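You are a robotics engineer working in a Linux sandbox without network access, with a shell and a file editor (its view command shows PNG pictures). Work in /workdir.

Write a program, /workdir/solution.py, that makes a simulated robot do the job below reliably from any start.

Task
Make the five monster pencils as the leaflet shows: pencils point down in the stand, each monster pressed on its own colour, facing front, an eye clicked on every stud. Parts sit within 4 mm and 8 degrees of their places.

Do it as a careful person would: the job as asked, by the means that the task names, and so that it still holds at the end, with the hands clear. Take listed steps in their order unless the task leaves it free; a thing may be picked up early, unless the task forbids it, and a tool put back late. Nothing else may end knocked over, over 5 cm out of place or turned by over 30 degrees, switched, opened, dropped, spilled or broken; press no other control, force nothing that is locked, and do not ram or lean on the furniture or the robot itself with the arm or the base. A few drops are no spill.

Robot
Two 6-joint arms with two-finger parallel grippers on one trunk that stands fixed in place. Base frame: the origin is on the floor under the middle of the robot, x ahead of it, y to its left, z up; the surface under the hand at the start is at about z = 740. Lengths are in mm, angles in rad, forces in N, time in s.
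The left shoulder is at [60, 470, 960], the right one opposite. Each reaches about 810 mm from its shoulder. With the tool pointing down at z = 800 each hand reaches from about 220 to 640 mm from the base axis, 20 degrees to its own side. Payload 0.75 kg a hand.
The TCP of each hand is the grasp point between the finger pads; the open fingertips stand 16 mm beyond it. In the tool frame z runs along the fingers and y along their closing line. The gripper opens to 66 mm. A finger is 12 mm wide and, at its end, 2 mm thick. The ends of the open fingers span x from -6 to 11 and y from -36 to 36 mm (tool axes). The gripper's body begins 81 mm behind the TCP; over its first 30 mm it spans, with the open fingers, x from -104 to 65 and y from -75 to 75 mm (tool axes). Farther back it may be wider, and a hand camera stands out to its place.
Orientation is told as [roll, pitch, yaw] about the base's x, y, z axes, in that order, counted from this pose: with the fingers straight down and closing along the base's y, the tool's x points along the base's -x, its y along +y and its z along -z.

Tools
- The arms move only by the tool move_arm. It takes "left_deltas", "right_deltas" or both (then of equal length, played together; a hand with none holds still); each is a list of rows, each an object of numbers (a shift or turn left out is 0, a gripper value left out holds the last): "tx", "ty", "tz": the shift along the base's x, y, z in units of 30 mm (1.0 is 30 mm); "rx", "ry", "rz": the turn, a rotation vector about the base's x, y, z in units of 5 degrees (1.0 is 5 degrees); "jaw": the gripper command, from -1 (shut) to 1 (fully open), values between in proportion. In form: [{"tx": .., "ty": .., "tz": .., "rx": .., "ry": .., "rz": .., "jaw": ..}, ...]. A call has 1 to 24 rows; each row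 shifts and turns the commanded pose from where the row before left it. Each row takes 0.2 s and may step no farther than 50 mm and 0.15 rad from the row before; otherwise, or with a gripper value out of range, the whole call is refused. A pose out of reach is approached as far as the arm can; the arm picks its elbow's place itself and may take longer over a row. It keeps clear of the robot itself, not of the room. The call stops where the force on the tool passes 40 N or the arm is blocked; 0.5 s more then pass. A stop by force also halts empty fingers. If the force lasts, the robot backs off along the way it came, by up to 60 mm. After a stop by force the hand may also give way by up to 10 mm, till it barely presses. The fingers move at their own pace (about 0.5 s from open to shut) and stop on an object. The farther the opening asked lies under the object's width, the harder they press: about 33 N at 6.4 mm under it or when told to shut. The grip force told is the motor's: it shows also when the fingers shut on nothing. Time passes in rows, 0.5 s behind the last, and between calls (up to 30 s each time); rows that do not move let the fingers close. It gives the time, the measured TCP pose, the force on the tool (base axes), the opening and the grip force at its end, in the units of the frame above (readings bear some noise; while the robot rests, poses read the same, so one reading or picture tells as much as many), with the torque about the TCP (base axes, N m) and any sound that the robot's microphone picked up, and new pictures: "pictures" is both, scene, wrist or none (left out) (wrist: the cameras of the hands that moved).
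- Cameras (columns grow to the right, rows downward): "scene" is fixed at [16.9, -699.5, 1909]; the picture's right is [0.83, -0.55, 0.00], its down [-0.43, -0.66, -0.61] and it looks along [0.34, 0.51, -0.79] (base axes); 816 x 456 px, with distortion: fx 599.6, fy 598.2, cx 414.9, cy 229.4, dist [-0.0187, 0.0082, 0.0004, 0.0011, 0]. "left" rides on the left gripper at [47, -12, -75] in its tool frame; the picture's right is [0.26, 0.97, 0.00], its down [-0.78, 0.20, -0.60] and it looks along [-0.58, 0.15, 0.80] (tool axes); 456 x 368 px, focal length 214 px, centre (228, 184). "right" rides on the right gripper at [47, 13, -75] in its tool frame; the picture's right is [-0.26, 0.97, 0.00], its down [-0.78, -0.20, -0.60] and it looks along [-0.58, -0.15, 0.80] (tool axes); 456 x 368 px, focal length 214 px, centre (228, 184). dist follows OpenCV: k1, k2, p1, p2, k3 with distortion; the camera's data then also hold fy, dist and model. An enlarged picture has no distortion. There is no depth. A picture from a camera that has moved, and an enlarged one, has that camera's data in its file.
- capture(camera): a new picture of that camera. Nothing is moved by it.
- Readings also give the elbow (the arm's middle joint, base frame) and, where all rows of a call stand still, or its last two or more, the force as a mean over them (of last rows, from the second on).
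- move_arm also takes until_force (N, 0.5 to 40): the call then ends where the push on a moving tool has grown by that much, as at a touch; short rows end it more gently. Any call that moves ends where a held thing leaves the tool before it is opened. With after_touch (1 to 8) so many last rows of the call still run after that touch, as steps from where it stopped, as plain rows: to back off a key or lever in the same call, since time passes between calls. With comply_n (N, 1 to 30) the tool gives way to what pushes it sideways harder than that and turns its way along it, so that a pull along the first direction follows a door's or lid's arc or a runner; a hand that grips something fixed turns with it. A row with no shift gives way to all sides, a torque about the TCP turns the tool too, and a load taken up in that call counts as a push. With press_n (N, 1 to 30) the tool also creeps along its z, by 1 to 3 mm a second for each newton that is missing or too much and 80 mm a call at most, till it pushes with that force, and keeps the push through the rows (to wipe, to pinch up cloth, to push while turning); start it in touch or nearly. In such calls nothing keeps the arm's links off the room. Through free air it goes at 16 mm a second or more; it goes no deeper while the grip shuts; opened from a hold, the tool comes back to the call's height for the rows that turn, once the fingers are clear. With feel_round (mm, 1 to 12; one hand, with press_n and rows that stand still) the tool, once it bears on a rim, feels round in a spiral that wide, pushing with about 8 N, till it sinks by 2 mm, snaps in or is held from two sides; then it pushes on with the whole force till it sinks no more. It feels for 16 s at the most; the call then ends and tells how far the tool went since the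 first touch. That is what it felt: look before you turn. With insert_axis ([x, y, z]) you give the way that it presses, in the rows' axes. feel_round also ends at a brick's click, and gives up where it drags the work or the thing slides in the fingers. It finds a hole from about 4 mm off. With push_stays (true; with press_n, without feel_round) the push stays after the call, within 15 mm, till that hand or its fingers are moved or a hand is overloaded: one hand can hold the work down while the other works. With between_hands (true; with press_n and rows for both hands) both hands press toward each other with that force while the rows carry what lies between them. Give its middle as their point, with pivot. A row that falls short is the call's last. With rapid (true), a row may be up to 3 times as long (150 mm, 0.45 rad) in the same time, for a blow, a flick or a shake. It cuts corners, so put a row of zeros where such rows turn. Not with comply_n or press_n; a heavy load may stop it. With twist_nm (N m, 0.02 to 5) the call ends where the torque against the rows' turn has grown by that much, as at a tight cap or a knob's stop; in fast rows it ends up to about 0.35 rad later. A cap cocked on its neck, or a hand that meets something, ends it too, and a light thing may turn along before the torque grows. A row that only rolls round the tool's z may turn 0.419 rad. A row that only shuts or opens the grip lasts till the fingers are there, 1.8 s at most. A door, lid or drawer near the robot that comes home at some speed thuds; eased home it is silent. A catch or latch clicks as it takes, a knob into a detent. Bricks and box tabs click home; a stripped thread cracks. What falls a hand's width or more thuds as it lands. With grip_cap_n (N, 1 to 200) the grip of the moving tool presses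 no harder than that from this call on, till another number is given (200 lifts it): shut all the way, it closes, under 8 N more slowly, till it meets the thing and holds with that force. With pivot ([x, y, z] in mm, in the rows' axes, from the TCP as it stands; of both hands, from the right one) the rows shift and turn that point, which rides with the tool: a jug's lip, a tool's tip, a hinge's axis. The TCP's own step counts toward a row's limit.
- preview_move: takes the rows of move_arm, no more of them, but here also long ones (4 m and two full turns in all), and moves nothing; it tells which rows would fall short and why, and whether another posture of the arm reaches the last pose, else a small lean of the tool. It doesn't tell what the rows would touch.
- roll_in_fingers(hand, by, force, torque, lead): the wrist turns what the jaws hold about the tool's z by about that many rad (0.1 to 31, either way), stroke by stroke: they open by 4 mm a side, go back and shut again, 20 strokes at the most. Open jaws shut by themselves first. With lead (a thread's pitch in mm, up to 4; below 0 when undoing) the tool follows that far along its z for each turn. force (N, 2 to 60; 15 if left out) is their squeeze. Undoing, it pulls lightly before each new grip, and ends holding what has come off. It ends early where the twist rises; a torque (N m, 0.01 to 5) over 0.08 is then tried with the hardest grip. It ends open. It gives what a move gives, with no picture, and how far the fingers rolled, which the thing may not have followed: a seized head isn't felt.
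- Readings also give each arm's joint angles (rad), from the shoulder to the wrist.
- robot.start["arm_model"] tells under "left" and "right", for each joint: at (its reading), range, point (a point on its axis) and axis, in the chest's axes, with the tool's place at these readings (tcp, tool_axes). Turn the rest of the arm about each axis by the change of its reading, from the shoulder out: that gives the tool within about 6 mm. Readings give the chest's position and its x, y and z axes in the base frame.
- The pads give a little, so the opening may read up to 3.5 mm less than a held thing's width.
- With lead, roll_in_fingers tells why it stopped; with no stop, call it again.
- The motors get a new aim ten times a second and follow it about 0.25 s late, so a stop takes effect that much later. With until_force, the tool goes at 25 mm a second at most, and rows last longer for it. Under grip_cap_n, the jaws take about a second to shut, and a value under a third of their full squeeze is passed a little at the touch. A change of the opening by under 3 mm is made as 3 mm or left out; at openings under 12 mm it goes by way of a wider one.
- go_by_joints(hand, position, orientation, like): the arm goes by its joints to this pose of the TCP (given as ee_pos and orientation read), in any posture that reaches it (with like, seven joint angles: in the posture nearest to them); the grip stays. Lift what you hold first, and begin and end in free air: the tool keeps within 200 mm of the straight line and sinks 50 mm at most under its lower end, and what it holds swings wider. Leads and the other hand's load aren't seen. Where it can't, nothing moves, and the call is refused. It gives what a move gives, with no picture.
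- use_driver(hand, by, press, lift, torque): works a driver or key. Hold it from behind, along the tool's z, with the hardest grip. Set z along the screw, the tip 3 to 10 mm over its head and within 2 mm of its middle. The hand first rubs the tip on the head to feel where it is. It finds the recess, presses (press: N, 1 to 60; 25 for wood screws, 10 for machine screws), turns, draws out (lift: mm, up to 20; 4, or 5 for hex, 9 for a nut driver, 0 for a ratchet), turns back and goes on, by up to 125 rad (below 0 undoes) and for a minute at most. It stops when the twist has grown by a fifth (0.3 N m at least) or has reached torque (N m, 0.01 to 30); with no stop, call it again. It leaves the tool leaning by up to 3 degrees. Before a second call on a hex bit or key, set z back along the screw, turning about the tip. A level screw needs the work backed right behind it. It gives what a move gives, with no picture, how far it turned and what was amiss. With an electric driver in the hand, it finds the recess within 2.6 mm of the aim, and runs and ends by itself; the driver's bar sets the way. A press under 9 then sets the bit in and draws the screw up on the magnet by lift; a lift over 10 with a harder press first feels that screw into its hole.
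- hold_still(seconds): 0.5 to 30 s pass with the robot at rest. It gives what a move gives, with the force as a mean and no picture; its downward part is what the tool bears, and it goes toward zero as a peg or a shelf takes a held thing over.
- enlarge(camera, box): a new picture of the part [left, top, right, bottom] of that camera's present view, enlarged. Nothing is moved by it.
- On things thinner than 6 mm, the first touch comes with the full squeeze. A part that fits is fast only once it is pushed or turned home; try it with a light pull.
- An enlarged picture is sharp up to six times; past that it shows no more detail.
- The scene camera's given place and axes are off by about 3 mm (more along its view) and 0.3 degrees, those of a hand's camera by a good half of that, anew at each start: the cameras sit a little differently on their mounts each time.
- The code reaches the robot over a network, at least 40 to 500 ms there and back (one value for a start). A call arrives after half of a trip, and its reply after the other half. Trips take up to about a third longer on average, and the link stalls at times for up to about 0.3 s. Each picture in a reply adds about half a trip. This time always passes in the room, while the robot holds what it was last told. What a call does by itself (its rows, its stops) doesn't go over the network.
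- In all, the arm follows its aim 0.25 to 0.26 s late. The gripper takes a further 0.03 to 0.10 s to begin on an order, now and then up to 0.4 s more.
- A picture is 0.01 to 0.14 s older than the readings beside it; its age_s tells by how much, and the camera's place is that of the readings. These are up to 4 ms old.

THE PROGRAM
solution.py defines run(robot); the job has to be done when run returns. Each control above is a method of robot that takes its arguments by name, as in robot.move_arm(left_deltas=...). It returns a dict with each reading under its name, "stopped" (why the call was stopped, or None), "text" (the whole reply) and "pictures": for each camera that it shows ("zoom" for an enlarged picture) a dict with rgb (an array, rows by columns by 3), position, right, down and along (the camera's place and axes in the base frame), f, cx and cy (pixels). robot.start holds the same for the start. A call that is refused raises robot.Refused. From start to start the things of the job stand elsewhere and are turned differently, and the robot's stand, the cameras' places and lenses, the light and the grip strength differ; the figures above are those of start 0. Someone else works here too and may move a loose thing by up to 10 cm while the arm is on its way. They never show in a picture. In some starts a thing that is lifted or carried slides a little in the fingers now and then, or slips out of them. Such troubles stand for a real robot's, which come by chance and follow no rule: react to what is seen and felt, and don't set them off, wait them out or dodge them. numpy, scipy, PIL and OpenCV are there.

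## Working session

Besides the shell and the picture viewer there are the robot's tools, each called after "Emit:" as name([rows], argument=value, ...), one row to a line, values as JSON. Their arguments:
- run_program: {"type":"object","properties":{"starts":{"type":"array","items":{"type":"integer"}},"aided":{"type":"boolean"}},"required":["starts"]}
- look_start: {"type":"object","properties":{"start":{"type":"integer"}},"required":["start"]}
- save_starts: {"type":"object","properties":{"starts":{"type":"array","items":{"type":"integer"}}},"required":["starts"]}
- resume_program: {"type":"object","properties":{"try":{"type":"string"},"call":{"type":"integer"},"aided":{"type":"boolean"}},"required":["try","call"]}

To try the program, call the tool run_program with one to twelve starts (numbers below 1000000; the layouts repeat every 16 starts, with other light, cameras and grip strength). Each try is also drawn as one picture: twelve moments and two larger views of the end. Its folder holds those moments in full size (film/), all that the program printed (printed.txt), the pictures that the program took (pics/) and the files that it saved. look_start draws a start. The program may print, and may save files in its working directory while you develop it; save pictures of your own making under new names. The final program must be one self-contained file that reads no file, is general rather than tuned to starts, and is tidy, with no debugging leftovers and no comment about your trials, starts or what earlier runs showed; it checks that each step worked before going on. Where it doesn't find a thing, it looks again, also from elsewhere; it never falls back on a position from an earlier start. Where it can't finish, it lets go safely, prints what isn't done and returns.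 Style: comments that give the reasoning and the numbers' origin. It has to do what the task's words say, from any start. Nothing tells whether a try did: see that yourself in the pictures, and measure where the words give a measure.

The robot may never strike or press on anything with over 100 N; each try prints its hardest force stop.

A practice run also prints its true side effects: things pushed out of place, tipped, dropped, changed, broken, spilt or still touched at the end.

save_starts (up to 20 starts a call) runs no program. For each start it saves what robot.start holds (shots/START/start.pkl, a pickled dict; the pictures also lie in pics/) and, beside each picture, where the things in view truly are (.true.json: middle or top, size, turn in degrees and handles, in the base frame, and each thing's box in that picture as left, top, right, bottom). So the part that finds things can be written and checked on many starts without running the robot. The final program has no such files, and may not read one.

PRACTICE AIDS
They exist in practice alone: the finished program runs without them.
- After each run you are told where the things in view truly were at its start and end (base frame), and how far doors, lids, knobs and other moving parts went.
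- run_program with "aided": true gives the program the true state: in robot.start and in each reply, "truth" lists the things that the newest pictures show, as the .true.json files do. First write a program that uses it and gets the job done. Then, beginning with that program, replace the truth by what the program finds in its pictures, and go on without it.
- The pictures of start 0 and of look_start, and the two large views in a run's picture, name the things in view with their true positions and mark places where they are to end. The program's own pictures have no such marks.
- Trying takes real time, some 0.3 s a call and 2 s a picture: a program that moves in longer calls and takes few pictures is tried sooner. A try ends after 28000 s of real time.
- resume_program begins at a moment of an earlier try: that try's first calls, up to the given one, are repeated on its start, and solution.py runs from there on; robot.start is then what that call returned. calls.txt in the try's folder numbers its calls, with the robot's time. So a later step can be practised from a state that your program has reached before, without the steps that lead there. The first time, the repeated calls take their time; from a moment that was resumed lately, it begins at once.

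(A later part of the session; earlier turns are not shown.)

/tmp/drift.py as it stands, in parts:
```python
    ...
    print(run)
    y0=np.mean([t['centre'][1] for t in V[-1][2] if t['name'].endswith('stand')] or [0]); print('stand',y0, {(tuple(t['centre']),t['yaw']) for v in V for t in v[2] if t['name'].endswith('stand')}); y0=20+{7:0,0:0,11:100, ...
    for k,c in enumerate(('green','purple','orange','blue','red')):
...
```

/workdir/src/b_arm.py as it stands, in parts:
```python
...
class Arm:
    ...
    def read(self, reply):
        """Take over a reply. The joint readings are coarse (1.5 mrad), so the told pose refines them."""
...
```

Emit:
run_program(starts=[160,165,167,171], aided=true)

```text
start 160: the program ran to its end; ended at 4820 s after 2116 calls; force stops 0; side effects: none; picture: runs/040_start160/film.png
truly, at the start (base frame, mm): class pencil middle [507.0, 347.0, 767.0], turned -90.0 degrees; class pencil middle [507.0, 233.0, 767.0], turned -90.0 degrees; class pencil middle [507.0, 385.0, 767.0], turned -90.0 degrees; class pencil middle [507.0, 309.0, 767.0], turned -90.0 degrees; class pencil middle [507.0, 271.0, 767.0], turned -90.0 degrees; knitted monster middle [530.0, -242.0, 792.0], turned -81.0 degrees; snap-on eye middle [442.0, -101.0, 758.0], turned -98.0 degrees; knitted monster middle [615.0, -205.0, 792.0], turned -90.0 degrees; snap-on eye middle [432.0, -172.0, 758.0], turned -107.0 degrees; snap-on eye middle [432.0, -223.0, 758.0], turned -126.0 degrees; knitted monster middle [530.0, -317.0, 792.0], turned -93.0 degrees; snap-on eye middle [432.0, -276.0, 758.0], turned -97.0 degrees; snap-on eye middle [377.0, -145.0, 758.0], turned -126.0 degrees; knitted monster middle [615.0, -355.0,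 792.0], turned -104.0 degrees; snap-on eye middle [377.0, -199.0, 758.0], turned -50.0 degrees; knitted monster middle [615.0, -280.0, 792.0], turned -85.0 degrees
truly, at the end (base frame, mm): class pencil middle [527.0, 150.0, 842.0], turned -100.0 degrees; class pencil middle [523.0, 89.0, 842.0], turned 177.0 degrees; class pencil middle [528.0, 18.0, 842.0], turned -88.0 degrees; class pencil middle [527.0, -48.0, 842.0], turned -157.0 degrees; class pencil middle [528.0, -110.0, 842.0], turned -90.0 degrees; knitted monster middle [532.0, 147.0, 929.0], turned -88.0 degrees; snap-on eye middle [533.0, 145.0, 961.0], turned -89.0 degrees; knitted monster middle [520.0, 94.0, 929.0], turned -87.0 degrees; snap-on eye middle [517.0, 106.0, 960.0], turned -89.0 degrees; snap-on eye middle [535.0, 26.0, 961.0], turned -94.0 degrees; knitted monster middle [534.0, 16.0, 929.0], turned -92.0 degrees; snap-on eye middle [535.0, 4.0, 960.0], turned -90.0 degrees; snap-on eye middle [518.0, 85.0, 961.0], turned -89.0 degrees; knitted monster middle [532.0, -51.0, 929.0], turned -92.0 degrees; snap-on eye middle [535.0, -117.0, 961.0], turned -90.0 degrees; knitted monster middle [535.0, -107.0, 929.0], turned -93.0 degrees
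Trouble: the green monster does not click onto its pencil

start 165: the program ran to its end; ended at 4597 s after 2127 calls; force stops 0; side effects: none; picture: runs/040_start165/film.png
truly, at the start (base frame, mm): class pencil middle [507.0, 397.0, 767.0], turned -90.0 degrees; class pencil middle [507.0, 283.0, 767.0], turned -90.0 degrees; class pencil middle [507.0, 435.0, 767.0], turned -90.0 degrees; class pencil middle [507.0, 359.0, 767.0], turned -90.0 degrees; class pencil middle [507.0, 321.0, 767.0], turned -90.0 degrees; knitted monster middle [530.0, -192.0, 792.0], turned -81.0 degrees; snap-on eye middle [419.0, -56.0, 758.0], turned 112.0 degrees; knitted monster middle [615.0, -155.0, 792.0], turned -90.0 degrees; snap-on eye middle [432.0, -122.0, 758.0], turned -107.0 degrees; snap-on eye middle [432.0, -173.0, 758.0], turned -126.0 degrees; knitted monster middle [530.0, -267.0, 792.0], turned -93.0 degrees; snap-on eye middle [432.0, -226.0, 758.0], turned -97.0 degrees; snap-on eye middle [377.0, -95.0, 758.0], turned -126.0 degrees; knitted monster middle [615.0, -305.0, 792.0], turned -104.0 degrees; snap-on eye middle [377.0, -149.0, 758.0], turned -50.0 degrees; knitted monster middle [615.0, -230.0, 792.0], turned -85.0 degrees
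truly, at the end (base frame, mm): class pencil middle [520.0, 1.0, 842.0], turned -90.0 degrees; class pencil middle [527.0, -63.0, 842.0], turned -91.0 degrees; knitted monster middle [534.0, -64.0, 929.0], turned -92.0 degrees; snap-on eye middle [535.0, -53.0, 961.0], turned -90.0 degrees; snap-on eye middle [534.0, -75.0, 961.0], turned -92.0 degrees; red jumper middle [533.0, -599.0, 767.0], its own corners (two of the hem, then the upper outer ends) [[542.0, -506.0, 745.0], [585.0, -711.0, 742.0], [522.0, -620.0, 741.0], [510.0, -607.0, 741.0]], the middle of its top edge [605.0, -624.0, 742.0], 15% lying open
Trouble: the purple monster has slid in the fingers
Trouble: the eye has slid in the fingers

start 167: the program ran to its end; ended at 5174 s after 2067 calls; force stops 0; side effects: none; picture: runs/040_start167/film.png
truly, at the start (base frame, mm): class pencil middle [407.0, 347.0, 767.0], turned -90.0 degrees; class pencil middle [407.0, 233.0, 767.0], turned -90.0 degrees; class pencil middle [407.0, 385.0, 767.0], turned -90.0 degrees; class pencil middle [407.0, 309.0, 767.0], turned -90.0 degrees; class pencil middle [407.0, 271.0, 767.0], turned -90.0 degrees; knitted monster middle [430.0, -242.0, 792.0], turned -81.0 degrees; snap-on eye middle [332.0, -108.0, 758.0], turned 106.0 degrees; knitted monster middle [515.0, -205.0, 792.0], turned -90.0 degrees; snap-on eye middle [332.0, -172.0, 758.0], turned -107.0 degrees; snap-on eye middle [332.0, -223.0, 758.0], turned -126.0 degrees; knitted monster middle [430.0, -317.0, 792.0], turned -93.0 degrees; snap-on eye middle [336.0, -296.0, 758.0], turned -109.0 degrees; snap-on eye middle [277.0, -145.0, 758.0], turned -126.0 degrees; knitted monster middle [515.0, -355.0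, 792.0], turned -104.0 degrees; snap-on eye middle [277.0, -199.0, 758.0], turned -50.0 degrees; knitted monster middle [515.0, -280.0, 792.0], turned -85.0 degrees
truly, at the end (base frame, mm): class pencil middle [427.0, 150.0, 842.0], turned -102.0 degrees; class pencil middle [421.0, 88.0, 842.0], turned -90.0 degrees; class pencil middle [422.0, 22.0, 842.0], turned -82.0 degrees; class pencil middle [426.0, -50.0, 842.0], turned -64.0 degrees; class pencil middle [428.0, -110.0, 842.0], turned -148.0 degrees; knitted monster middle [431.0, 146.0, 929.0], turned -91.0 degrees; snap-on eye middle [410.0, 81.0, 961.0], turned -89.0 degrees; knitted monster middle [414.0, 91.0, 929.0], turned -94.0 degrees; snap-on eye middle [431.0, 145.0, 961.0], turned -93.0 degrees; snap-on eye middle [414.0, 37.0, 960.0], turned -87.0 degrees; knitted monster middle [417.0, 25.0, 929.0], turned -90.0 degrees; snap-on eye middle [414.0, 15.0, 961.0], turned -77.0 degrees; snap-on eye middle [435.0, -95.0, 960.0], turned -96.0 degrees; knitted monster middle [429.0, -55.0, 929.0], turned -88.0 degrees; snap-on eye middle [411.0, 103.0, 960.0], turned -89.0 degrees; knitted monster middle [433.0, -107.0, 929.0], turned -95.0 degrees
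Trouble: the purple monster has slid in the fingers
Trouble: the eye has slid in the fingers

start 171: the program ran to its end; ended at 4629 s after 2115 calls; force stops 0; side effects: none; picture: runs/040_start171/film.png
truly, at the start (base frame, mm): class pencil middle [507.0, 447.0, 767.0], turned -90.0 degrees; class pencil middle [507.0, 333.0, 767.0], turned -90.0 degrees; class pencil middle [507.0, 485.0, 767.0], turned -90.0 degrees; class pencil middle [507.0, 409.0, 767.0], turned -90.0 degrees; class pencil middle [507.0, 371.0, 767.0], turned -90.0 degrees; knitted monster middle [530.0, -142.0, 792.0], turned -81.0 degrees; snap-on eye middle [432.0, -20.0, 758.0], turned -65.0 degrees; knitted monster middle [615.0, -105.0, 792.0], turned -90.0 degrees; snap-on eye middle [432.0, -71.0, 758.0], turned -107.0 degrees; snap-on eye middle [432.0, -123.0, 758.0], turned -126.0 degrees; knitted monster middle [530.0, -217.0, 792.0], turned -93.0 degrees; snap-on eye middle [422.0, -188.0, 758.0], turned 51.0 degrees; snap-on eye middle [377.0, -45.0, 758.0], turned -126.0 degrees; knitted monster middle [615.0, -255.0, 792.0], turned -104.0 degrees; snap-on eye middle [361.0, -98.0, 758.0], turned 159.0 degrees; knitted monster middle [615.0, -180.0, 792.0], turned -85.0 degrees
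truly, at the end (base frame, mm): class pencil middle [529.0, 250.0, 842.0], turned -90.0 degrees; class pencil middle [529.0, 184.0, 842.0], turned -90.0 degrees; class pencil middle [521.0, 122.0, 842.0], turned -90.0 degrees; class pencil middle [523.0, 52.0, 842.0], turned -95.0 degrees; class pencil middle [529.0, -12.0, 842.0], turned -148.0 degrees; knitted monster middle [535.0, 248.0, 929.0], turned -89.0 degrees; snap-on eye middle [536.0, 170.0, 960.0], turned -87.0 degrees; knitted monster middle [535.0, 182.0, 929.0], turned -91.0 degrees; snap-on eye middle [537.0, 191.0, 961.0], turned -94.0 degrees; snap-on eye middle [520.0, 48.0, 961.0], turned -92.0 degrees; knitted monster middle [514.0, 125.0, 929.0], turned -89.0 degrees; snap-on eye middle [536.0, -23.0, 961.0], turned -86.0 degrees; snap-on eye middle [536.0, 246.0, 960.0], turned -91.0 degrees; knitted monster middle [522.0, 49.0, 929.0], turned -92.0 degrees; snap-on eye middle [511.0, 116.0, 961.0], turned -95.0 degrees; knitted monster middle [535.0, -12.0, 929.0], turned -88.0 degrees
Trouble: the purple monster has slid in the fingers
Trouble: the orange monster has slid in the fingers
Trouble: the eye has slid in the fingers
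```

View /workdir/runs/040_start160/film.png

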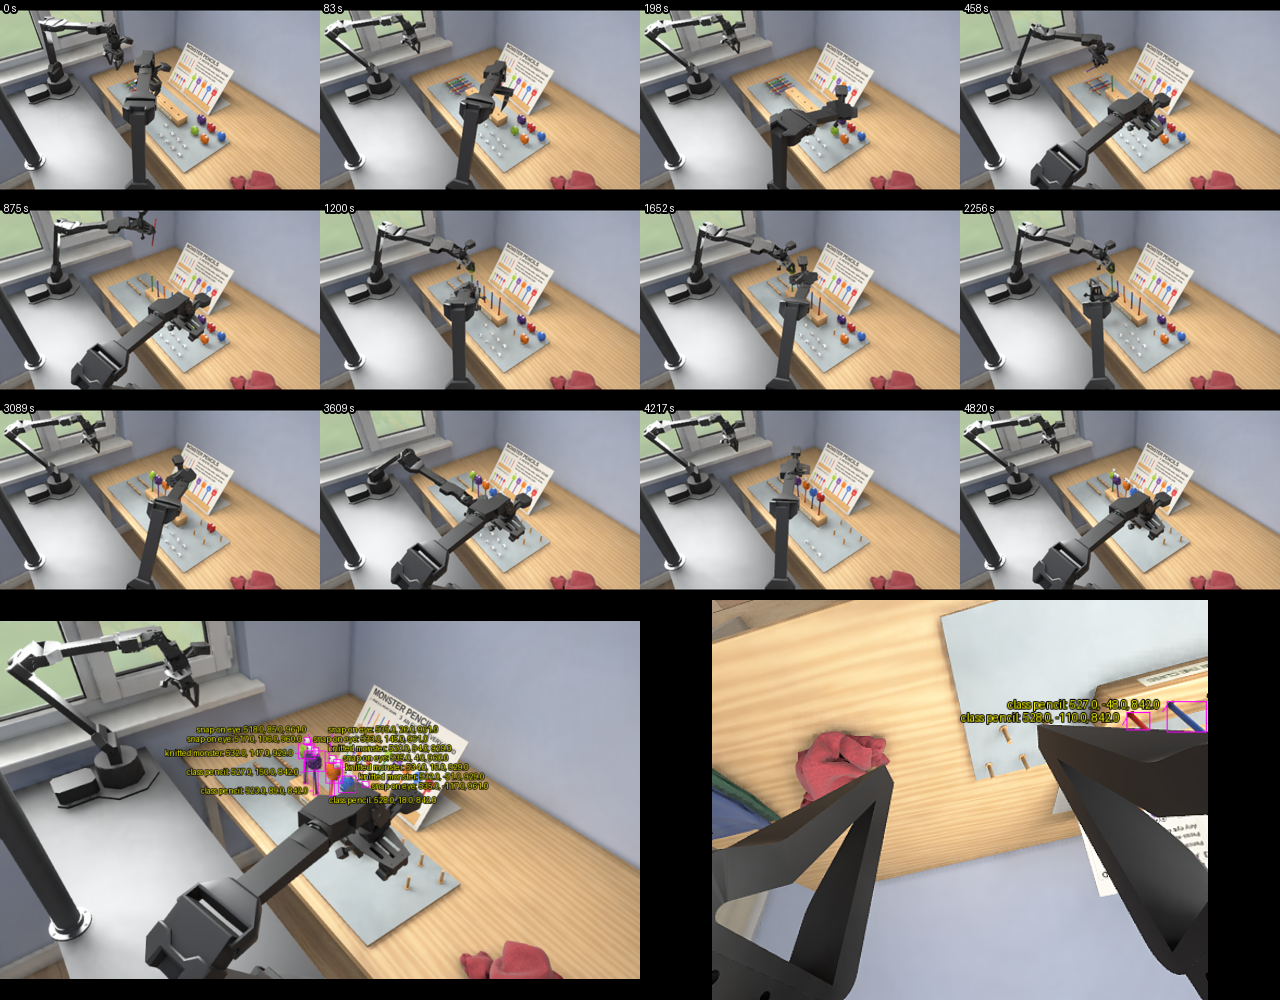

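```bash
cd /workdir; ls runs/040_start160 runs/040_start160/film | head -40 | tr '\n' ' '; cat runs/040_start160/printed.txt | head; for s in 160 165 167 171; do echo; echo $s; grep -h "TROUBLE\|WAIVED\|Not done" runs/040_start$s/o.txt; awk '/^== check_finished/{on=1} on' runs/040_start$s/o.txt | grep "   monster \|has eye\|turn \[\|grip " | sed 's/array//g; s/  */ /g; s/\.0,/,/g' | cut -c1-170; done
```

```text
runs/040_start160: calls.txt ck_1108.pkl ck_1114.pkl ck_1195.pkl ck_1202.pkl ck_1352.pkl ck_1358.pkl ck_140.pkl ck_143.pkl ck_1514.pkl ck_1520.pkl ck_1574.pkl ck_1634.pkl ck_1727.pkl ck_1785.pkl ck_1868.pkl ck_1921.pkl ck_197.pkl ck_1972.pkl ck_201.pkl ck_2019.pkl ck_2027.pkl ck_2033.pkl ck_2071.pkl ck_2108.pkl ck_250.pkl ck_254.pkl ck_308.pkl ck_313.pkl ck_370.pkl ck_376.pkl ck_711.pkl ck_715.pkl ck_87.pkl ck_961.pkl ck_966.pkl film film.png imprints.pkl Trouble: the green monster does not click onto its pencil

160
TROUBLE the green monster does not click onto its pencil 691
 monster [530.4 147. 928.7] 1.82 pair -1.7 scores 1.08 1.0 0.6 miss 0.05 lean [ 0. -2.4] ([532, 147, 929.0], 2, 4)
 has eye 1.31 0.75 2.83 8.52 ([532, 145, 961.0], 1, 4)
 monster [514.2 93.5 928.6] 1.68 pair -0.91 scores 0.7 0.63 0.41 miss 1.3 lean [0.1 2.5] ([520, 93, 929.0], 2, 4)
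 has eye 1.01 0.52 -0.11 9.66 ([518, 84, 961.0], 0, 4)
 has eye 1.09 0.52 0.33 9.56 ([517, 106, 960.0], 0, 4)
 monster [534.9 18.2 929.2] -4.78 pair -4.95 scores 0.94 0.59 0.71 miss 0.6 lean [-0. -1.1] ([535, 17, 929.0], -4, 4)
 has eye 1.2 0.73 -5.35 8.32 ([537, 28, 961.0], -6, 4)
 has eye 1.14 0.76 -2.95 8.41 ([535, 6, 960.0], -2, 4)
 grip orange monster left az 0.0 tilt 52.0 slant 0.0 xz -0.79 cost 6.96
 turn [ 0.2 -0. -0.2] [0.3 0.1 0. ] [-8.5 14.2 -0.2]
 monster [533.8 16.6 928.6] 0.34 pair -1.97 scores 0.88 0.76 0.74 miss 0.3 lean [-0. -1.7] ([534, 16, 929.0], -1, 4)
 has eye 1.16 0.75 -2.8 8.51 ([535, 26, 961.0], -4, 4)
 has eye 0.98 0.75 0.59 8.44 ([535, 4, 960.0], 1, 4)
 monster [534.3 -50.8 929.7] 7.65 pair 3.33 scores 1.02 0.64 0.4 miss 0.85 lean [-0.3 -1.7] ([535, -51, 929.0], 5, 5)
 has eye 1.16 0.75 6.01 8.22 ([535, 4, 960.0], 1, 4)
 grip blue monster right az 72.0 tilt 40.0 slant 0.0 xz -0.64 cost 3.95
 turn [-0.5 1. -0.1] [ 0. -0.3 0.3] [10.6 7.1 0. ]
 monster [530.5 -48.3 927.5] -1.15 pair 0.28 scores 0.45 0.61 0.45 miss 0.15 lean [-0. -1.8] ([532, -51, 929.0], -2, 3)
 has eye 0.52 0.64 -3.6 8.96 ([535, 4, 960.0], 0, 4)
 monster [ 534.8 -105.1 928.3] -2.66 pair 0.09 scores 0.49 0.53 0.37 miss 0.39 lean [0. 2.1] ([535, -107, 929.0], -3, 5)
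 has eye 0.62 0.62 -3.73 8.4 ([535, -117, 961.0], 0, 5)
 has eye 0.67 0.66 -1.25 8.32 ([535, -117, 961.0], 0, 5)

165
TROUBLE the purple monster has slid in the fingers 747
TROUBLE the eye has slid in the fingers 1488
 monster [533.2 198.6 925.5] 1.8 pair 2.18 scores 1.29 0.84 0.65 miss 0.09 lean [-0. -2.] ([535, 197, 929.0], 2, 5)
 has eye 1.34 0.72 5.21 8.3 ([536, 195, 960.0], 5, 5)
 monster [512.6 127.4 925.5] 0.31 pair -1.47 scores 0.84 1.02 0.4 miss 0.68 lean [-0. -3.8] ([519, 125, 929.0], 0, 5)
 has eye 0.99 0.47 0.17 9.81 ([517, 112, 960.0], 0, 5)
 has eye 1.26 0.49 0.53 9.32 ([517, 133, 961.0], -1, 5)
 monster [505.6 75.9 925. ] 8.5 pair 5.88 scores 0.97 0.93 0.76 miss 0.15 lean [-0.6 3.5] ([513, 74, 929.0], 6, 5)
 has eye 1.23 0.68 -0.23 9.91 ([509, 86, 960.0], -3, 5)
 has eye 1.13 0.7 -0.37 9.88 ([511, 64, 961.0], 2, 5)
 grip orange monster left az -96.0 tilt 34.0 slant 0.0 xz -0.56 cost 3.38
 turn [0.8 1.7 0.7] [ 0. -0.1 -0.2] [-13.4 7.8 0.6]
 monster [510. 77.1 926.3] -0.01 pair 1.84 scores 1.02 0.79 0.7 miss 1.6 lean [-0. 2.7] ([516, 74, 929.0], -1, 4)
 has eye 1.07 0.61 -9.91 9.56 ([514, 87, 960.0], -10, 4)
 has eye 1.08 0.58 -8.93 9.71 ([513, 65, 961.0], -5, 4)
 monster [504.8 0.3 925. ] 2.23 pair 0.67 scores 0.96 1.12 0.39 miss 0.16 lean [-0. -1.9] ([513, -2, 929.0], 4, 5)
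 has eye 1.3 0.67 -0.52 9.84 ([510, -3, 960.0], 1, 5)
 monster [528.7 -64.3 927.5] 5.75 pair 4.23 scores 0.98 0.8 0.34 miss 2.01 lean [ 0.1 -0.9] ([531, -62, 929.0], 6, 3)
 has eye 1.27 0.66 8.39 8.65 ([510, -3, 960.0], 1, 5)
 has eye 1.05 0.63 4.14 8.29 ([510, -3, 960.0], 1, 5)
 grip red monster right az 78.0 tilt 46.0 slant 0.0 xz -0.72 cost 2.39
 turn [-0. -1. -0.1] [ 0.2 -0.2 0.2] [12.7 6.3 1. ]
 monster [533.7 -65.2 926.4] -2.57 pair -1.84 scores 0.71 0.7 0.34 miss 0.07 lean [ 0.3 -1.7] ([534, -64, 929.0], -2, 4)
 has eye 0.72 0.65 0.83 8.57 ([510, -3, 960.0], 1, 5)
 has eye 0.91 0.66 -2.74 8.84 ([510, -3, 960.0], 1, 5)

167
TROUBLE the purple monster has slid in the fingers 780
TROUBLE the eye has slid in the fingers 1267
 monster [433.7 148.9 930. ] 4.76 pair -2.48 scores 0.45 0.54 0.48 miss 0.24 lean [-0.4 -1.6] ([432, 147, 929.0], 2, 4)
 has eye 0.61 0.72 2.18 8.87 ([433, 145, 961.0], 0, 4)
 grip green monster left az -90.0 tilt 34.0 slant 0.0 xz -0.56 cost 1.32
 turn [ 0.1 0.2 -0. ] [ 0.1 0.1 -0.1] [-8.9 4.3 0. ]
 monster [427.6 149. 929.1] 2.78 pair -0.11 scores 0.62 0.63 0.54 miss 0.34 lean [-0.4 -1.6] ([426, 147, 929.0], 0, 2)
 has eye 0.8 0.59 -2.28 9.12 ([426, 145, 961.0], -2, 2)
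 monster [409.3 93.5 930.8] -3.31 pair -1.02 scores 0.34 0.53 0.43 miss 0.03 lean [0.1 1.6] ([414, 91, 929.0], -4, 5)
 has eye 0.57 0.52 -2.43 9.75 ([410, 81, 961.0], 1, 5)
 has eye 0.53 0.46 0.48 9.82 ([411, 103, 960.0], 1, 5)
 monster [411.2 27.3 930.1] -9.48 pair -6.76 scores 0.46 0.65 0.59 miss 0.42 lean [0.2 0.7] ([414, 25, 929.0], -9, 5)
 has eye 0.58 0.63 -7.33 9.94 ([412, 37, 960.0], -6, 5)
 has eye 0.6 0.58 -1.05 9.72 ([409, 15, 961.0], 4, 5)
 grip orange monster right az 90.0 tilt 40.0 slant 0.0 xz -0.64 cost 1.23
 turn [-0.5 1.1 -0.4] [-0.2 0.1 -0.4] [-9.1 -8.4 0.1]
 monster [417.3 26.4 929.3] -3.03 pair -2.38 scores 0.99 0.83 0.74 miss 0.97 lean [0. 0.3] ([418, 25, 929.0], 0, 3)
 has eye 1.07 0.52 4.04 9.35 ([415, 37, 960.0], 3, 3)
 has eye 0.95 0.6 11.61 9.09 ([415, 15, 961.0], 13, 3)
 monster [431.9 -54.1 930.2] 6.62 pair 1.56 scores 1.08 1.01 0.38 miss 0.1 lean [-0.1 -4.2] ([429, -57, 929.0], 5, 5)
 has eye 1.24 0.74 2.68 9.01 ([436, -95, 960.0], -5, 4)
 grip blue monster right az 90.0 tilt 34.0 slant 0.0 xz -0.56 cost 1.24
 turn [-0.4 -0. -0.2] [-0.2 -0. 0.1] [8.8 7. 0.4]
 monster [430.3 -52.2 930.6] 0.51 pair 0.13 scores 0.98 1.05 0.38 miss 0.37 lean [ 0.5 -3.1] ([429, -55, 929.0], 0, 4)
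 has eye 1.45 0.67 -2.06 9.08 ([436, -95, 960.0], -6, 4)
 monster [ 439.1 -104.6 930.2] -4.9 pair -2.44 scores 0.97 0.88 0.34 miss 0.16 lean [0. 2.1] ([434, -107, 929.0], -5, 4)
 has eye 1.18 0.73 -6.35 8.56 ([436, -95, 960.0], -6, 4)
 has eye 1.43 0.72 -7.6 9.08 ([436, -95, 960.0], -6, 4)
 grip red monster right az 90.0 tilt 34.0 slant 0.0 xz -0.56 cost 1.27
 turn [-0.9 0.3 -0. ] [-0.1 0.4 -0.5] [-6.3 -2.3 2.7]
 monster [ 436.5 -104.8 931. ] -6.07 pair -6.54 scores 0.8 1.0 0.36 miss 0.41 lean [0.1 1.9] ([433, -107, 929.0], -6, 4)
 has eye 0.88 0.45 -8.77 9.15 ([435, -95, 960.0], -7, 4)
 has eye 1.05 0.49 -7.41 8.89 ([435, -95, 960.0], -7, 4)
 grip red monster right az 90.0 tilt 34.0 slant 0.0 xz -0.56 cost 1.27
 turn [0.9 0.8 0.1] [ 0.2 0.1 -0.1] [-10.2 -4.7 -0.7]
 monster [ 436.5 -104.6 930.8] -4.62 pair -6.07 scores 0.76 0.98 0.34 miss 0.3 lean [0. 1.9] ([433, -107, 929.0], -5, 4)
 has eye 0.84 0.44 -5.97 9.15 ([435, -95, 960.0], -6, 4)
 has eye 1.06 0.48 -6.86 8.88 ([435, -95, 960.0], -6, 4)

171
TROUBLE the purple monster has slid in the fingers 685
TROUBLE the orange monster has slid in the fingers 1075
TROUBLE the eye has slid in the fingers 1765
 monster [543.8 244.3 932.4] 1.29 pair 2.18 scores 0.7 0.68 0.58 miss 0.06 lean [-0. -2.3] ([535, 248, 929.0], 1, 5)
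 has eye 0.84 0.67 0.48 8.39 ([536, 246, 960.0], -1, 5)
 monster [543. 177.6 933.3] -0.15 pair -3.27 scores 0.6 0.62 0.46 miss 0.72 lean [-0.3 -1.6] ([535, 182, 929.0], -1, 5)
 has eye 0.88 0.6 1.78 8.04 ([536, 170, 960.0], 3, 5)
 has eye 0.93 0.62 -3.44 8.16 ([537, 191, 961.0], -4, 5)
 monster [514.3 121.7 933.7] 0.68 pair 1.93 scores 0.65 0.81 0.66 miss 1.46 lean [0.1 1.6] ([514, 125, 929.0], 1, 5)
 has eye 0.7 0.59 -6.34 9.93 ([511, 116, 961.0], -5, 5)
 has eye 0.98 0.57 -0.93 9.84 ([511, 116, 961.0], -5, 5)
 monster [524.3 46.6 933.4] -1.61 pair 0.2 scores 0.65 0.74 0.41 miss 0.67 lean [-0. -2.1] ([522, 49, 929.0], -2, 2)
 has eye 0.76 0.61 -3.66 9.54 ([520, 48, 961.0], -2, 2)
 monster [541.3 -14.2 933.9] 1.96 pair 5.49 scores 0.47 0.56 0.39 miss 0.64 lean [ 0.2 -0.9] ([535, -12, 929.0], 2, 4)
 has eye 0.61 0.57 2.91 8.73 ([536, -23, 961.0], 4, 4)
 has eye 0.55 0.59 1.16 8.7 ([536, -23, 961.0], 4, 4)
```

```bash
cd /workdir && sed -i 's/{7:0,0:0,11:100,4:150}\[/{7:0,9:0,0:0,1:0,3:0,8:0,10:0,12:0,2:50,5:50,6:100,14:100,13:100,15:100,11:100,4:150}[/; s/print(.stand.,y0, {[^}]*}); //' /tmp/drift.py && python3 /tmp/drift.py 040_start160 040_start165 040_start167 040_start171 | cut -c1-420
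```

```text
040_start160
  green 2328 ronG:529,150 y-2 t2 p-14 | 3012 monB:531,149 y-1 t3 p-13 | 3671 eyeG:531,146 y0 t4 p-12 | 4452 eyeR:532,146 y2 t4 p-11
  purple 2647 ronP:526,87 y1 t1 p265 | 2934 monB:527,89 y1 t1 p265 | 3793 eyeP:519,89 y1 t2 p265 | 4360 eyeB:519,92 y1 t3 p265 | 4779 finB:520,94 y3 t4 p267
  orange 2846 ronO:532,25 y-4 t4 p0 | 3189 ronB:535,25 y-4 t5 p0 | 4091 eyeO:535,22 y-4 t4 p0 | 4257 eyeO:535,18 y-3 t4 p1 | 4676 finO:534,16 y-1 t4 p3
  blue 3189 ronB:528,-51 y3 t2 p-61 | 4257 eyeO:531,-51 y4 t3 p-60 | 4360 eyeB:534,-51 y4 t4 p-60 | 4779 finB:532,-51 y-2 t3 p-67
  red 3550 ronR:535,-109 y-3 t4 p0 | 4452 eyeR:534,-107 y-3 t4 p0
040_start165
  green 1234 ronG:531,198 y2 t3 p0 | 1707 monP:533,197 y2 t4 p0 | 3147 monR:535,196 y2 t5 p0
  purple 2197 ronP:520,128 y7 t4 p-24 | 2250 ronP:519,126 y1 t4 p-30
  orange 2737 ronO:519,69 y6 t2 p0 | 2802 ronO:519,70 y1 t2 p-5 | 3245 ronR:517,71 y3 t3 p-4 | 3658 eyeP:515,72 y4 t4 p-3 | 3851 eyeO:514,73 y7 t4 p0 | 4436 finO:516,74 y-1 t4 p-7
  blue 3003 ronB:523,3 y5 t0 p1 | 3064 ronB:517,0 y1 t3 p-3 | 3364 ronG:515,-1 y2 t4 p-2 | 3745 eyeP:513,-2 y4 t5 p0
  red 3245 ronR:530,-64 y-2 t3 p0 | 3567 eyeP:532,-65 y-2 t3 p0 | 4143 eyeR:534,-64 y-1 t4 p0 | 4306 eyeR:531,-62 y7 t3 p8 | 4569 finR:534,-64 y-2 t4 p-1
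040_start167
  green 1746 ronG:434,155 y8 t4 p-3 | 1806 ronG:432,155 y5 t3 p-6 | 1867 ronG:432,152 y-1 t3 p-12 | 2347 ronP:432,151 y1 t3 p-10 | 2628 ronO:433,149 y3 t4 p-8 | 2905 ronB:433,148 y5 t4 p-6 | 3363 ronG:434,147 y7 t4 p-4 | 3430 ronG:430,146 y-3 t3 p-14 | 3544 eyeG:432,147 y-1 t3 p-12 | 4319 eyeO:432,146 y1 t4 p-10 | 4727 finG:426,147 y0 t2 p-11 | 4861 finO:430,146 y0 t3 p-11
  purple 2347 ronP:420,86 y-4 t2 p-1 | 2415 ronP:417,85 y1 t3 p4 | 2628 ronO:415,85 y-1 t4 p3 | 2905 ronB:415,85 y-3 t4 p1 | 3767 eyeP:414,87 y-4 t4 p0 | 4003 eyeP:414,90 y-4 t4 p0
  orange 2628 ronO:421,23 y-2 t2 p6 | 3089 monR:419,24 y-3 t3 p6 | 3767 eyeP:417,25 y-4 t4 p4 | 4118 eyeO:415,25 y-6 t4 p3 | 4319 eyeO:416,25 y-13 t4 p-5 | 4539 eyeR:415,25 y-10 t5 p-1 | 4861 finO:418,25 y0 t3 p9
  blue 2831 ronB:428,-53 y6 t3 p30 | 2905 ronB:427,-55 y0 t4 p25 | 3089 monR:428,-56 y2 t4 p27 | 3198 ronR:428,-56 y4 t4 p29 | 4962 finB:429,-55 y0 t4 p25 | 5149 finR:429,-55 y2 t4 p26
  red 3198 ronR:429,-108 y-1 t3 p-54 | 3767 eyeP:431,-107 y-2 t3 p-55 | 4624 eyeR:434,-107 y-4 t4 p-57 | 5071 finR:433,-107 y-6 t4 p-59
040_start171
  green 1397 ronG:534,251 y1 t4 p0 | 1653 penP:535,249 y1 t4 p0 | 3360 eyeG:531,247 y1 t3 p0 | 3418 eyeP:534,248 y1 t4 p0
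  purple 1823 ronP:529,183 y-1 t2 p-1 | 2431 monO:531,182 y-1 t3 p0 | 3136 monR:533,181 y-1 t4 p0 | 3453 eyeP:535,182 y-1 t5 p0
  orange 2676 ronO:522,120 y0 t1 p-1 | 3696 eyeO:521,122 y2 t1 p1 | 3735 eyeO:518,121 y1 t3 p0 | 3862 eyeO:516,122 y0 t4 p-1 | 4114 eyeB:514,123 y1 t4 p0
  blue 2966 ronB:525,51 y3 t1 p0 | 3036 ronB:523,51 y-1 t1 p-4 | 4114 eyeB:524,49 y-1 t2 p-5
  red 3243 ronR:533,-8 y0 t3 p-61 | 3614 eyeP:535,-7 y1 t5 p-60 | 4211 eyeR:533,-8 y2 t3 p-59 | 4417 eyeR:535,-9 y1 t4 p-60 | 4493 eyeR:535,-12 y2 t4 p-58
```

```bash
cd /workdir && cat > /tmp/blk.py <<'EOF'
import re,sys,glob
c=lambda s: re.sub(r'\s+',' ',s.replace('array','').replace('[ ','[')).strip()
num=lambda s:[float(x) for x in re.findall(r'-?\d+\.?\d*',s)]
for f in sorted(glob.glob('/workdir/runs/%s*/o.txt'%sys.argv[1])):
    L=open(f).read().split('\n'); on=False; so=[]
    for i,l in enumerate(L):
        if l.startswith('== '): on='press_monster' in l; name=l.split()[2]; g=None
        if not on: continue
        if l.startswith('  grip '): g=' '.join(c(l).split()[3:8])
        if l.startswith('   socket ['):
            n=num(l); so.append('%+.1f%s'%(n[3],'' if n[-2]>.8 and n[-1]>.3 else '?')+'/g%.0f'%n[7])
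        if 'socket is' in l: off=num(l)[:2]
        if l.startswith('   hover'):
            h=num(l)
            if g: print(f[-9:-6],name,g); g=None
        if 'TROUBLE' in l: print('      ',l)
        if l.startswith('   BLOCKED') or '   CLICK' in l:
            j=i-1
            while not L[j].startswith('    down'): j-=1
            k=j
            while L[k-1].startswith('    down'): k-=1
            D=[num(x) for x in L[k:j+1]]
            z=[d for d in D if d[2]<1.5] or D[-1:]
            print('     ',l.split()[0][:5],'pen',h[:2],'aside',h[3:5],'yaw/tilt',h[9:11],' '.join(so),'off',off,'at',z[0][:2],'z',D[-1][2]); so=[]
EOF
python3 /tmp/blk.py 040_ | sed 's/\.0\b//g; s/, /,/g'
```

```text
160 green left az 0 tilt 34
      BLOCK pen [-1.7,-5.5] aside [-0,0] yaw/tilt [-2,4] +2.4/g19 +0.1/g23 off [2.5,0.7] at [-1,-0.6] z -1.4
      BLOCK pen [-0.5,-5.4] aside [-0,0] yaw/tilt [-2,4] +0.4/g19 -0.1/g22 off [0.5,0.2] at [0,-0.1] z -0.7
      BLOCK pen [-1.9,-5.8] aside [-1.2,-0] yaw/tilt [-2,4] -0.5/g15 +0.4/g12 off [-0.7,-0.6] at [-0.9,1.3] z -1.6
      BLOCK pen [0.7,-6.8] aside [1.2,0] yaw/tilt [-2,5] +0.4/g15 -0.1/g13 off [0.5,0.3] at [1.3,0.8] z -1.8
      BLOCK pen [-1.3,-6.8] aside [-0,1.2] yaw/tilt [-1,5] -0.7/g20 -0.4/g24 off [-0.6,0.2] at [-0.3,0.3] z -1.8
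      BLOCK pen [-1.8,-7.5] aside [0,-1.2] yaw/tilt [-1,6] +1/g14 +0.8/g11 off [0.8,-0.5] at [-0.6,0.7] z -1.7
       TROUBLE the green monster does not click onto its pencil 691
160 green left az 0 tilt 34
      BLOCK pen [-2,-7.3] aside [-0,0] yaw/tilt [0,3] -1.6/g19 -1.2/g22 off [-1.3,0.8] at [0.7,0.3] z -1.2
      BLOCK pen [-3.5,-7.2] aside [-0,0] yaw/tilt [0,4] +0.8/g14 +0.4/g10 off [0.7,-0.1] at [-0.9,0.6] z -0.7
      BLOCK pen [-3.3,-7.5] aside [-1.2,-0] yaw/tilt [0,4] -0.2/g19 -0.2/g24 off [-0.1,0.2] at [-0.2,0.4] z -0.6
      BLOCK pen [-4.2,-7.1] aside [1.2,0] yaw/tilt [0,5] -0.3/g19 +0/g22 off [-0.4,-0.1] at [-1,-1] z -1.6
      CLICK pen [-3.4,-6.6] aside [-0,1.2] yaw/tilt [0,5] +0.4/g18 -0/g20 off [0.4,0.1] at [0.3,0.2] z -10.9
160 purple left az -84 tilt 40
      CLICK pen [-7.1,0.6] aside [0,0] yaw/tilt [-1,0] -2/g20 -2.2/g24 off [-1.9,1.1] at [-0.4,0.2] z -9.1
160 orange right az 72 tilt 52
      CLICK pen [-5.2,2.9] aside [-0,0] yaw/tilt [4,1] +0/g22 -0.4/g25 off [0.4,0] at [-0.2,-0.4] z -9.9
160 blue right az 78 tilt 46
      BLOCK pen [-1,-3.7] aside [-0,0] yaw/tilt [-3,2] +0.7/g22 +0.5/g25 off [-0.2,-0.7] at [-0.3,0.4] z -0.8
      BLOCK pen [-2,-5.5] aside [-0,0] yaw/tilt [-2,2] +0.2/g20 +0.1/g22 off [-0,-0.2] at [-0,-0.2] z -1.1
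      CLICK pen [-2.2,-5.1] aside [-0.3,-1.2] yaw/tilt [-2,2] -0.1/g20 +0/g24 off [-0.1,0.1] at [-3.3,-0.8] z -9.9
160 red right az 78 tilt 40
      BLOCK pen [7.9,1.3] aside [-0,0] yaw/tilt [2,1] +1.3/g19 +1.1/g22 off [-0.6,-1.2] at [0.3,-0] z -1.3
      BLOCK pen [7.6,0.4] aside [-0,0] yaw/tilt [2,2] -0.3/g22 -0.1/g23 off [-0,0.3] at [0.5,0.1] z -0.7
      CLICK pen [6.6,-1] aside [-0.3,-1.2] yaw/tilt [4,2] +0.6/g22 +0.4/g25 off [-0.1,-0.5] at [-0.7,-0.6] z -10.6
165 green left az 0 tilt 34
      CLICK pen [1.9,5.4] aside [0,0] yaw/tilt [-1,1] -1.1/g19 -1.4/g20 off [-0.4,1.3] at [0.3,0.3] z -9.6
165 purple left az -84 tilt 34
      BLOCK pen [-2.3,-1.4] aside [0,0] yaw/tilt [-3,2] +2.3/g20 +2.8/g24 off [1.6,-2.3] at [0,0.4] z -3
      BLOCK pen [-2.3,-0.9] aside [0,0] yaw/tilt [-4,1] -0.2/g22 +1.2/g25 off [-0.9,-1.3] at [-1.2,0.8] z -3.4
      BLOCK pen [-2.5,-1] aside [-0.1,1.2] yaw/tilt [-4,1] -0.3/g20 -0.8/g24 off [0,0.8] at [-0.6,0.4] z -3
       TROUBLE the purple monster has slid in the fingers 747
165 purple left az -78 tilt 34
      BLOCK pen [-2,-0.7] aside [0,0] yaw/tilt [-4,8] +1.6/g20 +0.8/g24 off [1.4,-0.5] at [-0.5,0.4] z -4.1
      BLOCK pen [-1.9,1.3] aside [0,0] yaw/tilt [-5,7] -1.1/g22 -1.4/g26 off [-0.5,1.3] at [-0.4,-0.6] z -4.3
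      BLOCK pen [-2.1,0.9] aside [-0.2,1.2] yaw/tilt [-6,7] +0.4/g20 -0/g24 off [0.4,0.1] at [0.4,0.2] z -4.1
      CLICK pen [-2.5,1.2] aside [0.2,-1.2] yaw/tilt [-6,6] -0.8/g22 -0.9/g27 off [-0.4,0.8] at [0.8,-0.9] z -13.1
165 orange left az -78 tilt 40
      BLOCK pen [-8.3,-3.3] aside [0,0] yaw/tilt [-5,2] +0.9/g17 -1.3/g17 off [1.4,1.7] at [-0.2,0.4] z -2.7
      BLOCK pen [-8,-3.2] aside [0,0] yaw/tilt [-5,1] +0.7/g20 +0.4/g23 off [0.6,-0.2] at [-1.5,1] z -2.8
      CLICK pen [-7.6,-3.9] aside [-0.3,1.2] yaw/tilt [-6,1] -0.4/g12 -0.1/g9 off [-0.3,0.1] at [-0.9,1.1] z -9.6
165 blue right az 78 tilt 52
      CLICK pen [-5.5,-5.2] aside [-0,0] yaw/tilt [-4,1] +0.5/g20 -0.6/g25 off [-1,0.4] at [-0.7,0.4] z -10
165 red right az 72 tilt 40
      CLICK pen [-6.2,-5.8] aside [-0,0] yaw/tilt [2,1] +1.4/g18 -0/g20 off [-1.7,-0.4] at [-1.1,-0.6] z -12.9
167 green left az 0 tilt 34
      BLOCK pen [-1.8,1.5] aside [-0,0] yaw/tilt [-8,4] +0.3/g13 -0.2/g11 off [0.3,0.4] at [-0.1,0.5] z -2.3
      BLOCK pen [-1.4,2.7] aside [-0,0] yaw/tilt [-8,4] +0.4/g13 -0.2/g11 off [0.5,0.3] at [-1.3,-0.2] z -2
      BLOCK pen [2.7,4.2] aside [-1.2,-0] yaw/tilt [-9,4] -0.8/g16 -0.1/g13 off [-0.8,-0.2] at [-1,1.5] z -2.8
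      CLICK pen [5.6,4.8] aside [1.2,0] yaw/tilt [-9,4] +0.6/g13 -0.1/g11 off [0.6,0.3] at [-1,1.2] z -9.5
167 purple right az 72 tilt 46
      BLOCK pen [-3.6,-0.2] aside [-0,0] yaw/tilt [3,1] -1.6/g20 -4/g23 off [3.4,1.6] at [-0.2,1.4] z 1.1
       TROUBLE the purple monster has slid in the fingers 780
167 purple right az 72 tilt 46
      CLICK pen [-7.4,-0.2] aside [-0,0] yaw/tilt [5,1] +0.5/g12 -2.2/g10 off [2.8,-0.4] at [-0.3,0.4] z -10.8
167 orange right az 84 tilt 40
      CLICK pen [-7.1,5] aside [-0,0] yaw/tilt [2,0] -1/g20 -1.2/g23 off [0.1,1.2] at [1.2,-0.7] z -10.9
167 blue right az 90 tilt 34
      CLICK pen [1.1,-6.4] aside [-0,0] yaw/tilt [-5,0] +0.3/g21 +0.4/g23 off [0,-0.4] at [-1,-0.9] z -10.5
167 red right az 90 tilt 34
      BLOCK pen [-6.4,2.3] aside [-0,-0] yaw/tilt [2,2] +1.9/g19 +1.9/g22 off [-1.3,-1.6] at [0.3,-0.3] z -1.3
      CLICK pen [-9.9,4.5] aside [-0,-0] yaw/tilt [2,2] -0.3/g20 -0.3/g22 off [0.2,0.2] at [-0.3,1] z -11.4
171 green left az 0 tilt 34
      BLOCK pen [4.8,-3.2] aside [0,0] yaw/tilt [-1,2] -0.5/g19 -0.9/g22 off [-0.8,-0.2] at [0.5,-0.2] z -1.7
      BLOCK pen [7.3,-5] aside [0,0] yaw/tilt [-1,3] +0.1/g14 +0.3/g13 off [-0.1,-0.3] at [0.2,-0.4] z -2.5
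      CLICK pen [10,-5] aside [-1.2,0] yaw/tilt [-2,3] +0.7/g14 -0.2/g12 off [1,0.3] at [-1,0.7] z -10.5
171 purple left az -84 tilt 34
       TROUBLE the purple monster has slid in the fingers 685
171 purple left az -90 tilt 40
      CLICK pen [0.2,-4.3] aside [0,-0] yaw/tilt [1,1] -1.5/g20 -1.1/g23 off [-1.1,1] at [0.6,0.1] z -11.9
171 orange left az -84 tilt 40
      BLOCK pen [-8.2,-5.7] aside [0,0] yaw/tilt [-2,4] -0.7/g21 -0.1/g25 off [-0.7,-0.1] at [-1,0.4] z -2
      BLOCK pen [-9.1,-5.7] aside [0,0] yaw/tilt [-3,4] -1/g22 -1/g26 off [-0.8,0.7] at [-0.4,1.2] z -2.7
      BLOCK pen [-9.6,-7.3] aside [-0.1,1.2] yaw/tilt [-3,4] +0.9/g22 +0.5/g24 off [0.4,-0.7] at [-0.5,0.5] z -2.1
      BLOCK pen [-12.4,-6.6] aside [0.1,-1.2] yaw/tilt [-3,3] -0/g21 -0.1/g23 off [-0.1,-0] at [-0.4,0.9] z -2.4
      BLOCK pen [-12.4,-7] aside [1.2,0.1] yaw/tilt [-4,3] -0.2/g21 -0.2/g23 off [-0.2,0.2] at [0,-0.3] z -2.6
       TROUBLE the orange monster has slid in the fingers 1075
171 orange left az -84 tilt 40
      CLICK pen [-12.6,-5.8] aside [0,0] yaw/tilt [0,1] -1.9/g23 -1.5/g26 off [-1.3,1.3] at [-0.2,-0.1] z -11
171 blue right az 72 tilt 60
      BLOCK pen [-6.9,-3] aside [-0,0] yaw/tilt [-2,2] +1.4/g19 +0.2/g21 off [-1.2,-1] at [-0.6,-0.8] z -2.2
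      CLICK pen [-9.1,-3.9] aside [-0,0] yaw/tilt [-2,2] -0.5/g17 -0.5/g14 off [0.3,0.5] at [-0.4,-0.6] z -10.1
171 red right az 72 tilt 52
      CLICK pen [-7.5,1.8] aside [-0,0] yaw/tilt [1,2] -0.6/g11 -1.2/g9 off [-0.3,1.1] at [1,-0.3] z -13.8
```

```bash
cd /workdir && cat > /tmp/grp.py <<'EOF'
import re,sys,glob
c=lambda s: re.sub(r'\s+',' ',s.replace('array','').replace('[ ','[')).strip()
num=lambda s:[float(x) for x in re.findall(r'-?\d+\.?\d*',s)]
w=lambda a:(a+180)%360-180
for f in sorted(sum((glob.glob('/workdir/runs/%s*/o.txt'%a) for a in sys.argv[1:]),[])):
    L=open(f).read().split('\n'); on=False; last=None
    for i,l in enumerate(L):
        if l.startswith('== '): on='press_monster' in l; name=l.split()[2]
        if not on: continue
        if l.startswith('   monster ['): n=num(l); e0=w(n[3]-n[-2]); z=n[2]; t0=n[-1]
        if l.startswith('  grip '): g=c(l).split(); g='%s%4d/%d'%(g[3][0],float(g[5]),float(g[7]))
        if l.startswith('   twice'): tw=num(l)
        if l.startswith('   imprint'): im=num(l)
        if l.startswith('   readings say'): rs=num(l)
        if l.startswith('   gripped'): gr=num(l); im0=im
        if l.startswith('   lifted'):
            li=num(l)
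            if len(li)<8 or len(gr)<12: continue
            print(f[-9:-6],name[:3],'peg' if z>785 else 'MAT',g,'e0 %3d'%round(e0),'gap %.0f'%gr[0],'was y %4.1f'%gr[2],'read',rs[:3],'pic',rs[3:6],'%.2f'%im0[2],'| yaw %d %d tilt %d %d %d'%(w(gr[-2]),w(li[-2]),t0,gr[-1],li[-1]))
EOF
python3 /tmp/grp.py 040_ | sed 's/, /,/g' | sort -k3,3 -k2,2 -s
```

```text
160 gre MAT l   0/34 e0  -1 gap 43 was y  0.5 read [1.3,-0.8,-1.3] pic [-0.8,-2.0,-0.2] 0.38 | yaw -2 -2 tilt 1 3 3
160 gre MAT l   0/34 e0   0 gap 43 was y -0.2 read [0.1,-1.1,-1.9] pic [-1.2,-0.6,-0.6] 0.48 | yaw 0 0 tilt 1 3 3
165 gre MAT l   0/34 e0   0 gap 44 was y  0.4 read [0.3,0.3,-0.0] pic [-0.5,0.1,-0.3] 0.73 | yaw -1 -1 tilt 1 1 2
167 gre MAT l   0/34 e0  -7 gap 43 was y -0.2 read [-0.5,-0.9,0.0] pic [-1.1,-1.2,-0.5] 0.50 | yaw -7 -8 tilt 1 3 2
171 gre MAT l   0/34 e0  -1 gap 43 was y  0.7 read [0.1,-1.1,0.1] pic [-0.8,-0.7,-0.3] 0.73 | yaw -1 -1 tilt 1 1 1
165 ora MAT l -78/40 e0  -2 gap 31 was y -0.0 read [-0.2,0.6,-1.4] pic [-1.3,1.3,-0.9] 0.56 | yaw -5 -5 tilt 2 3 2
171 ora MAT l -84/40 e0   1 gap 30 was y -0.7 read [0.3,1.7,0.5] pic [-0.6,-1.1,-0.1] 0.45 | yaw -2 -2 tilt 0 2 2
171 ora MAT l -84/40 e0   0 gap 30 was y -0.1 read [0.7,0.6,-1.1] pic [-0.4,0.4,-0.3] 0.74 | yaw 0 0 tilt 1 1 1
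160 pur MAT l -84/40 e0   1 gap 31 was y -1.0 read [0.6,-0.3,-0.1] pic [-1.1,-0.1,-0.6] 0.38 | yaw 0 0 tilt 2 1 1
165 pur MAT l -84/34 e0   1 gap 31 was y -0.3 read [0.1,0.1,0.0] pic [-2.9,-0.8,-1.5] 0.29 | yaw -2 -3 tilt 2 2 2
165 pur MAT l -78/34 e0   2 gap 32 was y  0.3 read [-0.0,-0.3,0.8] pic [-2.3,-0.6,-1.2] 0.11 | yaw -4 -4 tilt 2 9 9
167 pur MAT r  72/46 e0   3 gap 33 was y  0.3 read [-0.0,0.1,0.0] pic [-0.4,2.1,0.1] 0.49 | yaw 5 5 tilt 2 1 1
171 pur MAT l -84/34 e0   2 gap 31 was y -1.4 read [0.0,0.3,0.0] pic [9.3,2.6,4.6] 0.11 | yaw -1 -2 tilt 2 5 6
171 pur MAT l -90/40 e0  -1 gap 30 was y  0.3 read [-0.1,-0.5,-1.6] pic [-1.5,-1.4,-0.6] 0.41 | yaw 0 0 tilt 1 3 3
160 blu peg r  78/46 e0  -3 gap 39 was y  0.1 read [0.3,-0.1,-0.8] pic [0.2,-0.6,0.0] 0.86 | yaw -3 -3 tilt 0 0 0
165 blu peg r  78/52 e0  -3 gap 39 was y -0.1 read [-0.8,-0.1,-0.7] pic [-1.3,-0.3,-0.7] 0.87 | yaw -4 -4 tilt 0 1 1
167 blu peg r  90/34 e0  -5 gap 38 was y -0.3 read [0.2,-0.1,-1.3] pic [0.1,-0.3,0.0] 0.89 | yaw -5 -5 tilt 0 1 1
171 blu peg r  72/60 e0  -2 gap 39 was y -0.5 read [0.8,0.4,-0.4] pic [0.6,-0.1,0.3] 0.79 | yaw -2 -2 tilt 0 1 1
160 gre peg r  90/34 e0   2 gap 38 was y -0.1 read [-0.1,-0.2,-0.2] pic [-0.3,-0.1,-0.1] 0.83 | yaw 2 2 tilt 0 0 1
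165 gre peg r  90/34 e0   0 gap 38 was y -0.4 read [0.3,0.4,-0.1] pic [-0.1,0.3,0.0] 0.84 | yaw 0 0 tilt 0 0 0
167 gre peg r -90/28 e0   0 gap 38 was y  0.7 read [-0.1,-0.5,0.3] pic [-0.2,-0.4,-0.1] 0.81 | yaw -1 -1 tilt 0 1 1
171 gre peg r -12/34 e0   3 gap 43 was y -0.4 read [1.2,0.3,-0.4] pic [0.5,0.2,0.3] 0.78 | yaw 2 2 tilt 0 0 1
160 ora peg r  72/52 e0   3 gap 33 was y -0.4 read [0.2,0.8,0.4] pic [0.2,1.3,0.3] 0.72 | yaw 3 3 tilt 0 1 1
165 ora peg r  90/34 e0   0 gap 30 was y  0.1 read [0.5,0.0,-0.2] pic [0.6,-0.5,0.3] 0.80 | yaw 1 1 tilt 0 0 0
167 ora peg r  84/40 e0   2 gap 31 was y  0.3 read [0.3,0.6,-0.5] pic [-0.2,0.6,0.0] 0.83 | yaw 2 2 tilt 0 1 1
171 ora peg r   0/28 e0   0 gap 44 was y  0.3 read [0.5,0.0,-0.2] pic [0.0,0.0,0.0] 0.90 | yaw 1 1 tilt 0 1 1
160 pur peg r -12/34 e0   1 gap 44 was y  0.7 read [-0.3,-0.3,0.3] pic [-0.3,-0.1,-0.1] 0.63 | yaw 1 1 tilt 0 0 2
165 pur peg r   0/34 e0   0 gap 44 was y -0.1 read [0.1,-0.2,-0.0] pic [0.0,0.0,0.0] 0.56 | yaw -1 -1 tilt 0 0 0
167 pur peg r  72/46 e0   1 gap 34 was y  0.1 read [0.4,1.0,0.0] pic [-0.0,1.9,0.3] 0.64 | yaw 1 2 tilt 0 1 1
171 pur peg r   6/46 e0   0 gap 44 was y  0.1 read [-0.1,0.2,-0.2] pic [0.0,0.0,0.0] 0.65 | yaw 0 -1 tilt 0 0 0
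160 red peg r  78/40 e0   0 gap 32 was y -0.2 read [0.0,0.3,-0.4] pic [-0.1,0.3,0.0] 0.89 | yaw 1 1 tilt 0 1 1
165 red peg r  72/40 e0  -1 gap 33 was y  0.1 read [0.1,-0.5,-0.1] pic [0.1,-0.3,0.0] 0.81 | yaw 1 1 tilt 0 0 0
167 red peg r  90/34 e0   1 gap 30 was y -0.5 read [0.2,0.2,0.3] pic [0.5,-0.8,0.1] 0.76 | yaw 2 1 tilt 0 2 1
171 red peg r  72/52 e0   0 gap 33 was y -0.1 read [1.1,0.3,-0.2] pic [0.2,0.4,0.2] 0.80 | yaw 0 1 tilt 0 0 1
```

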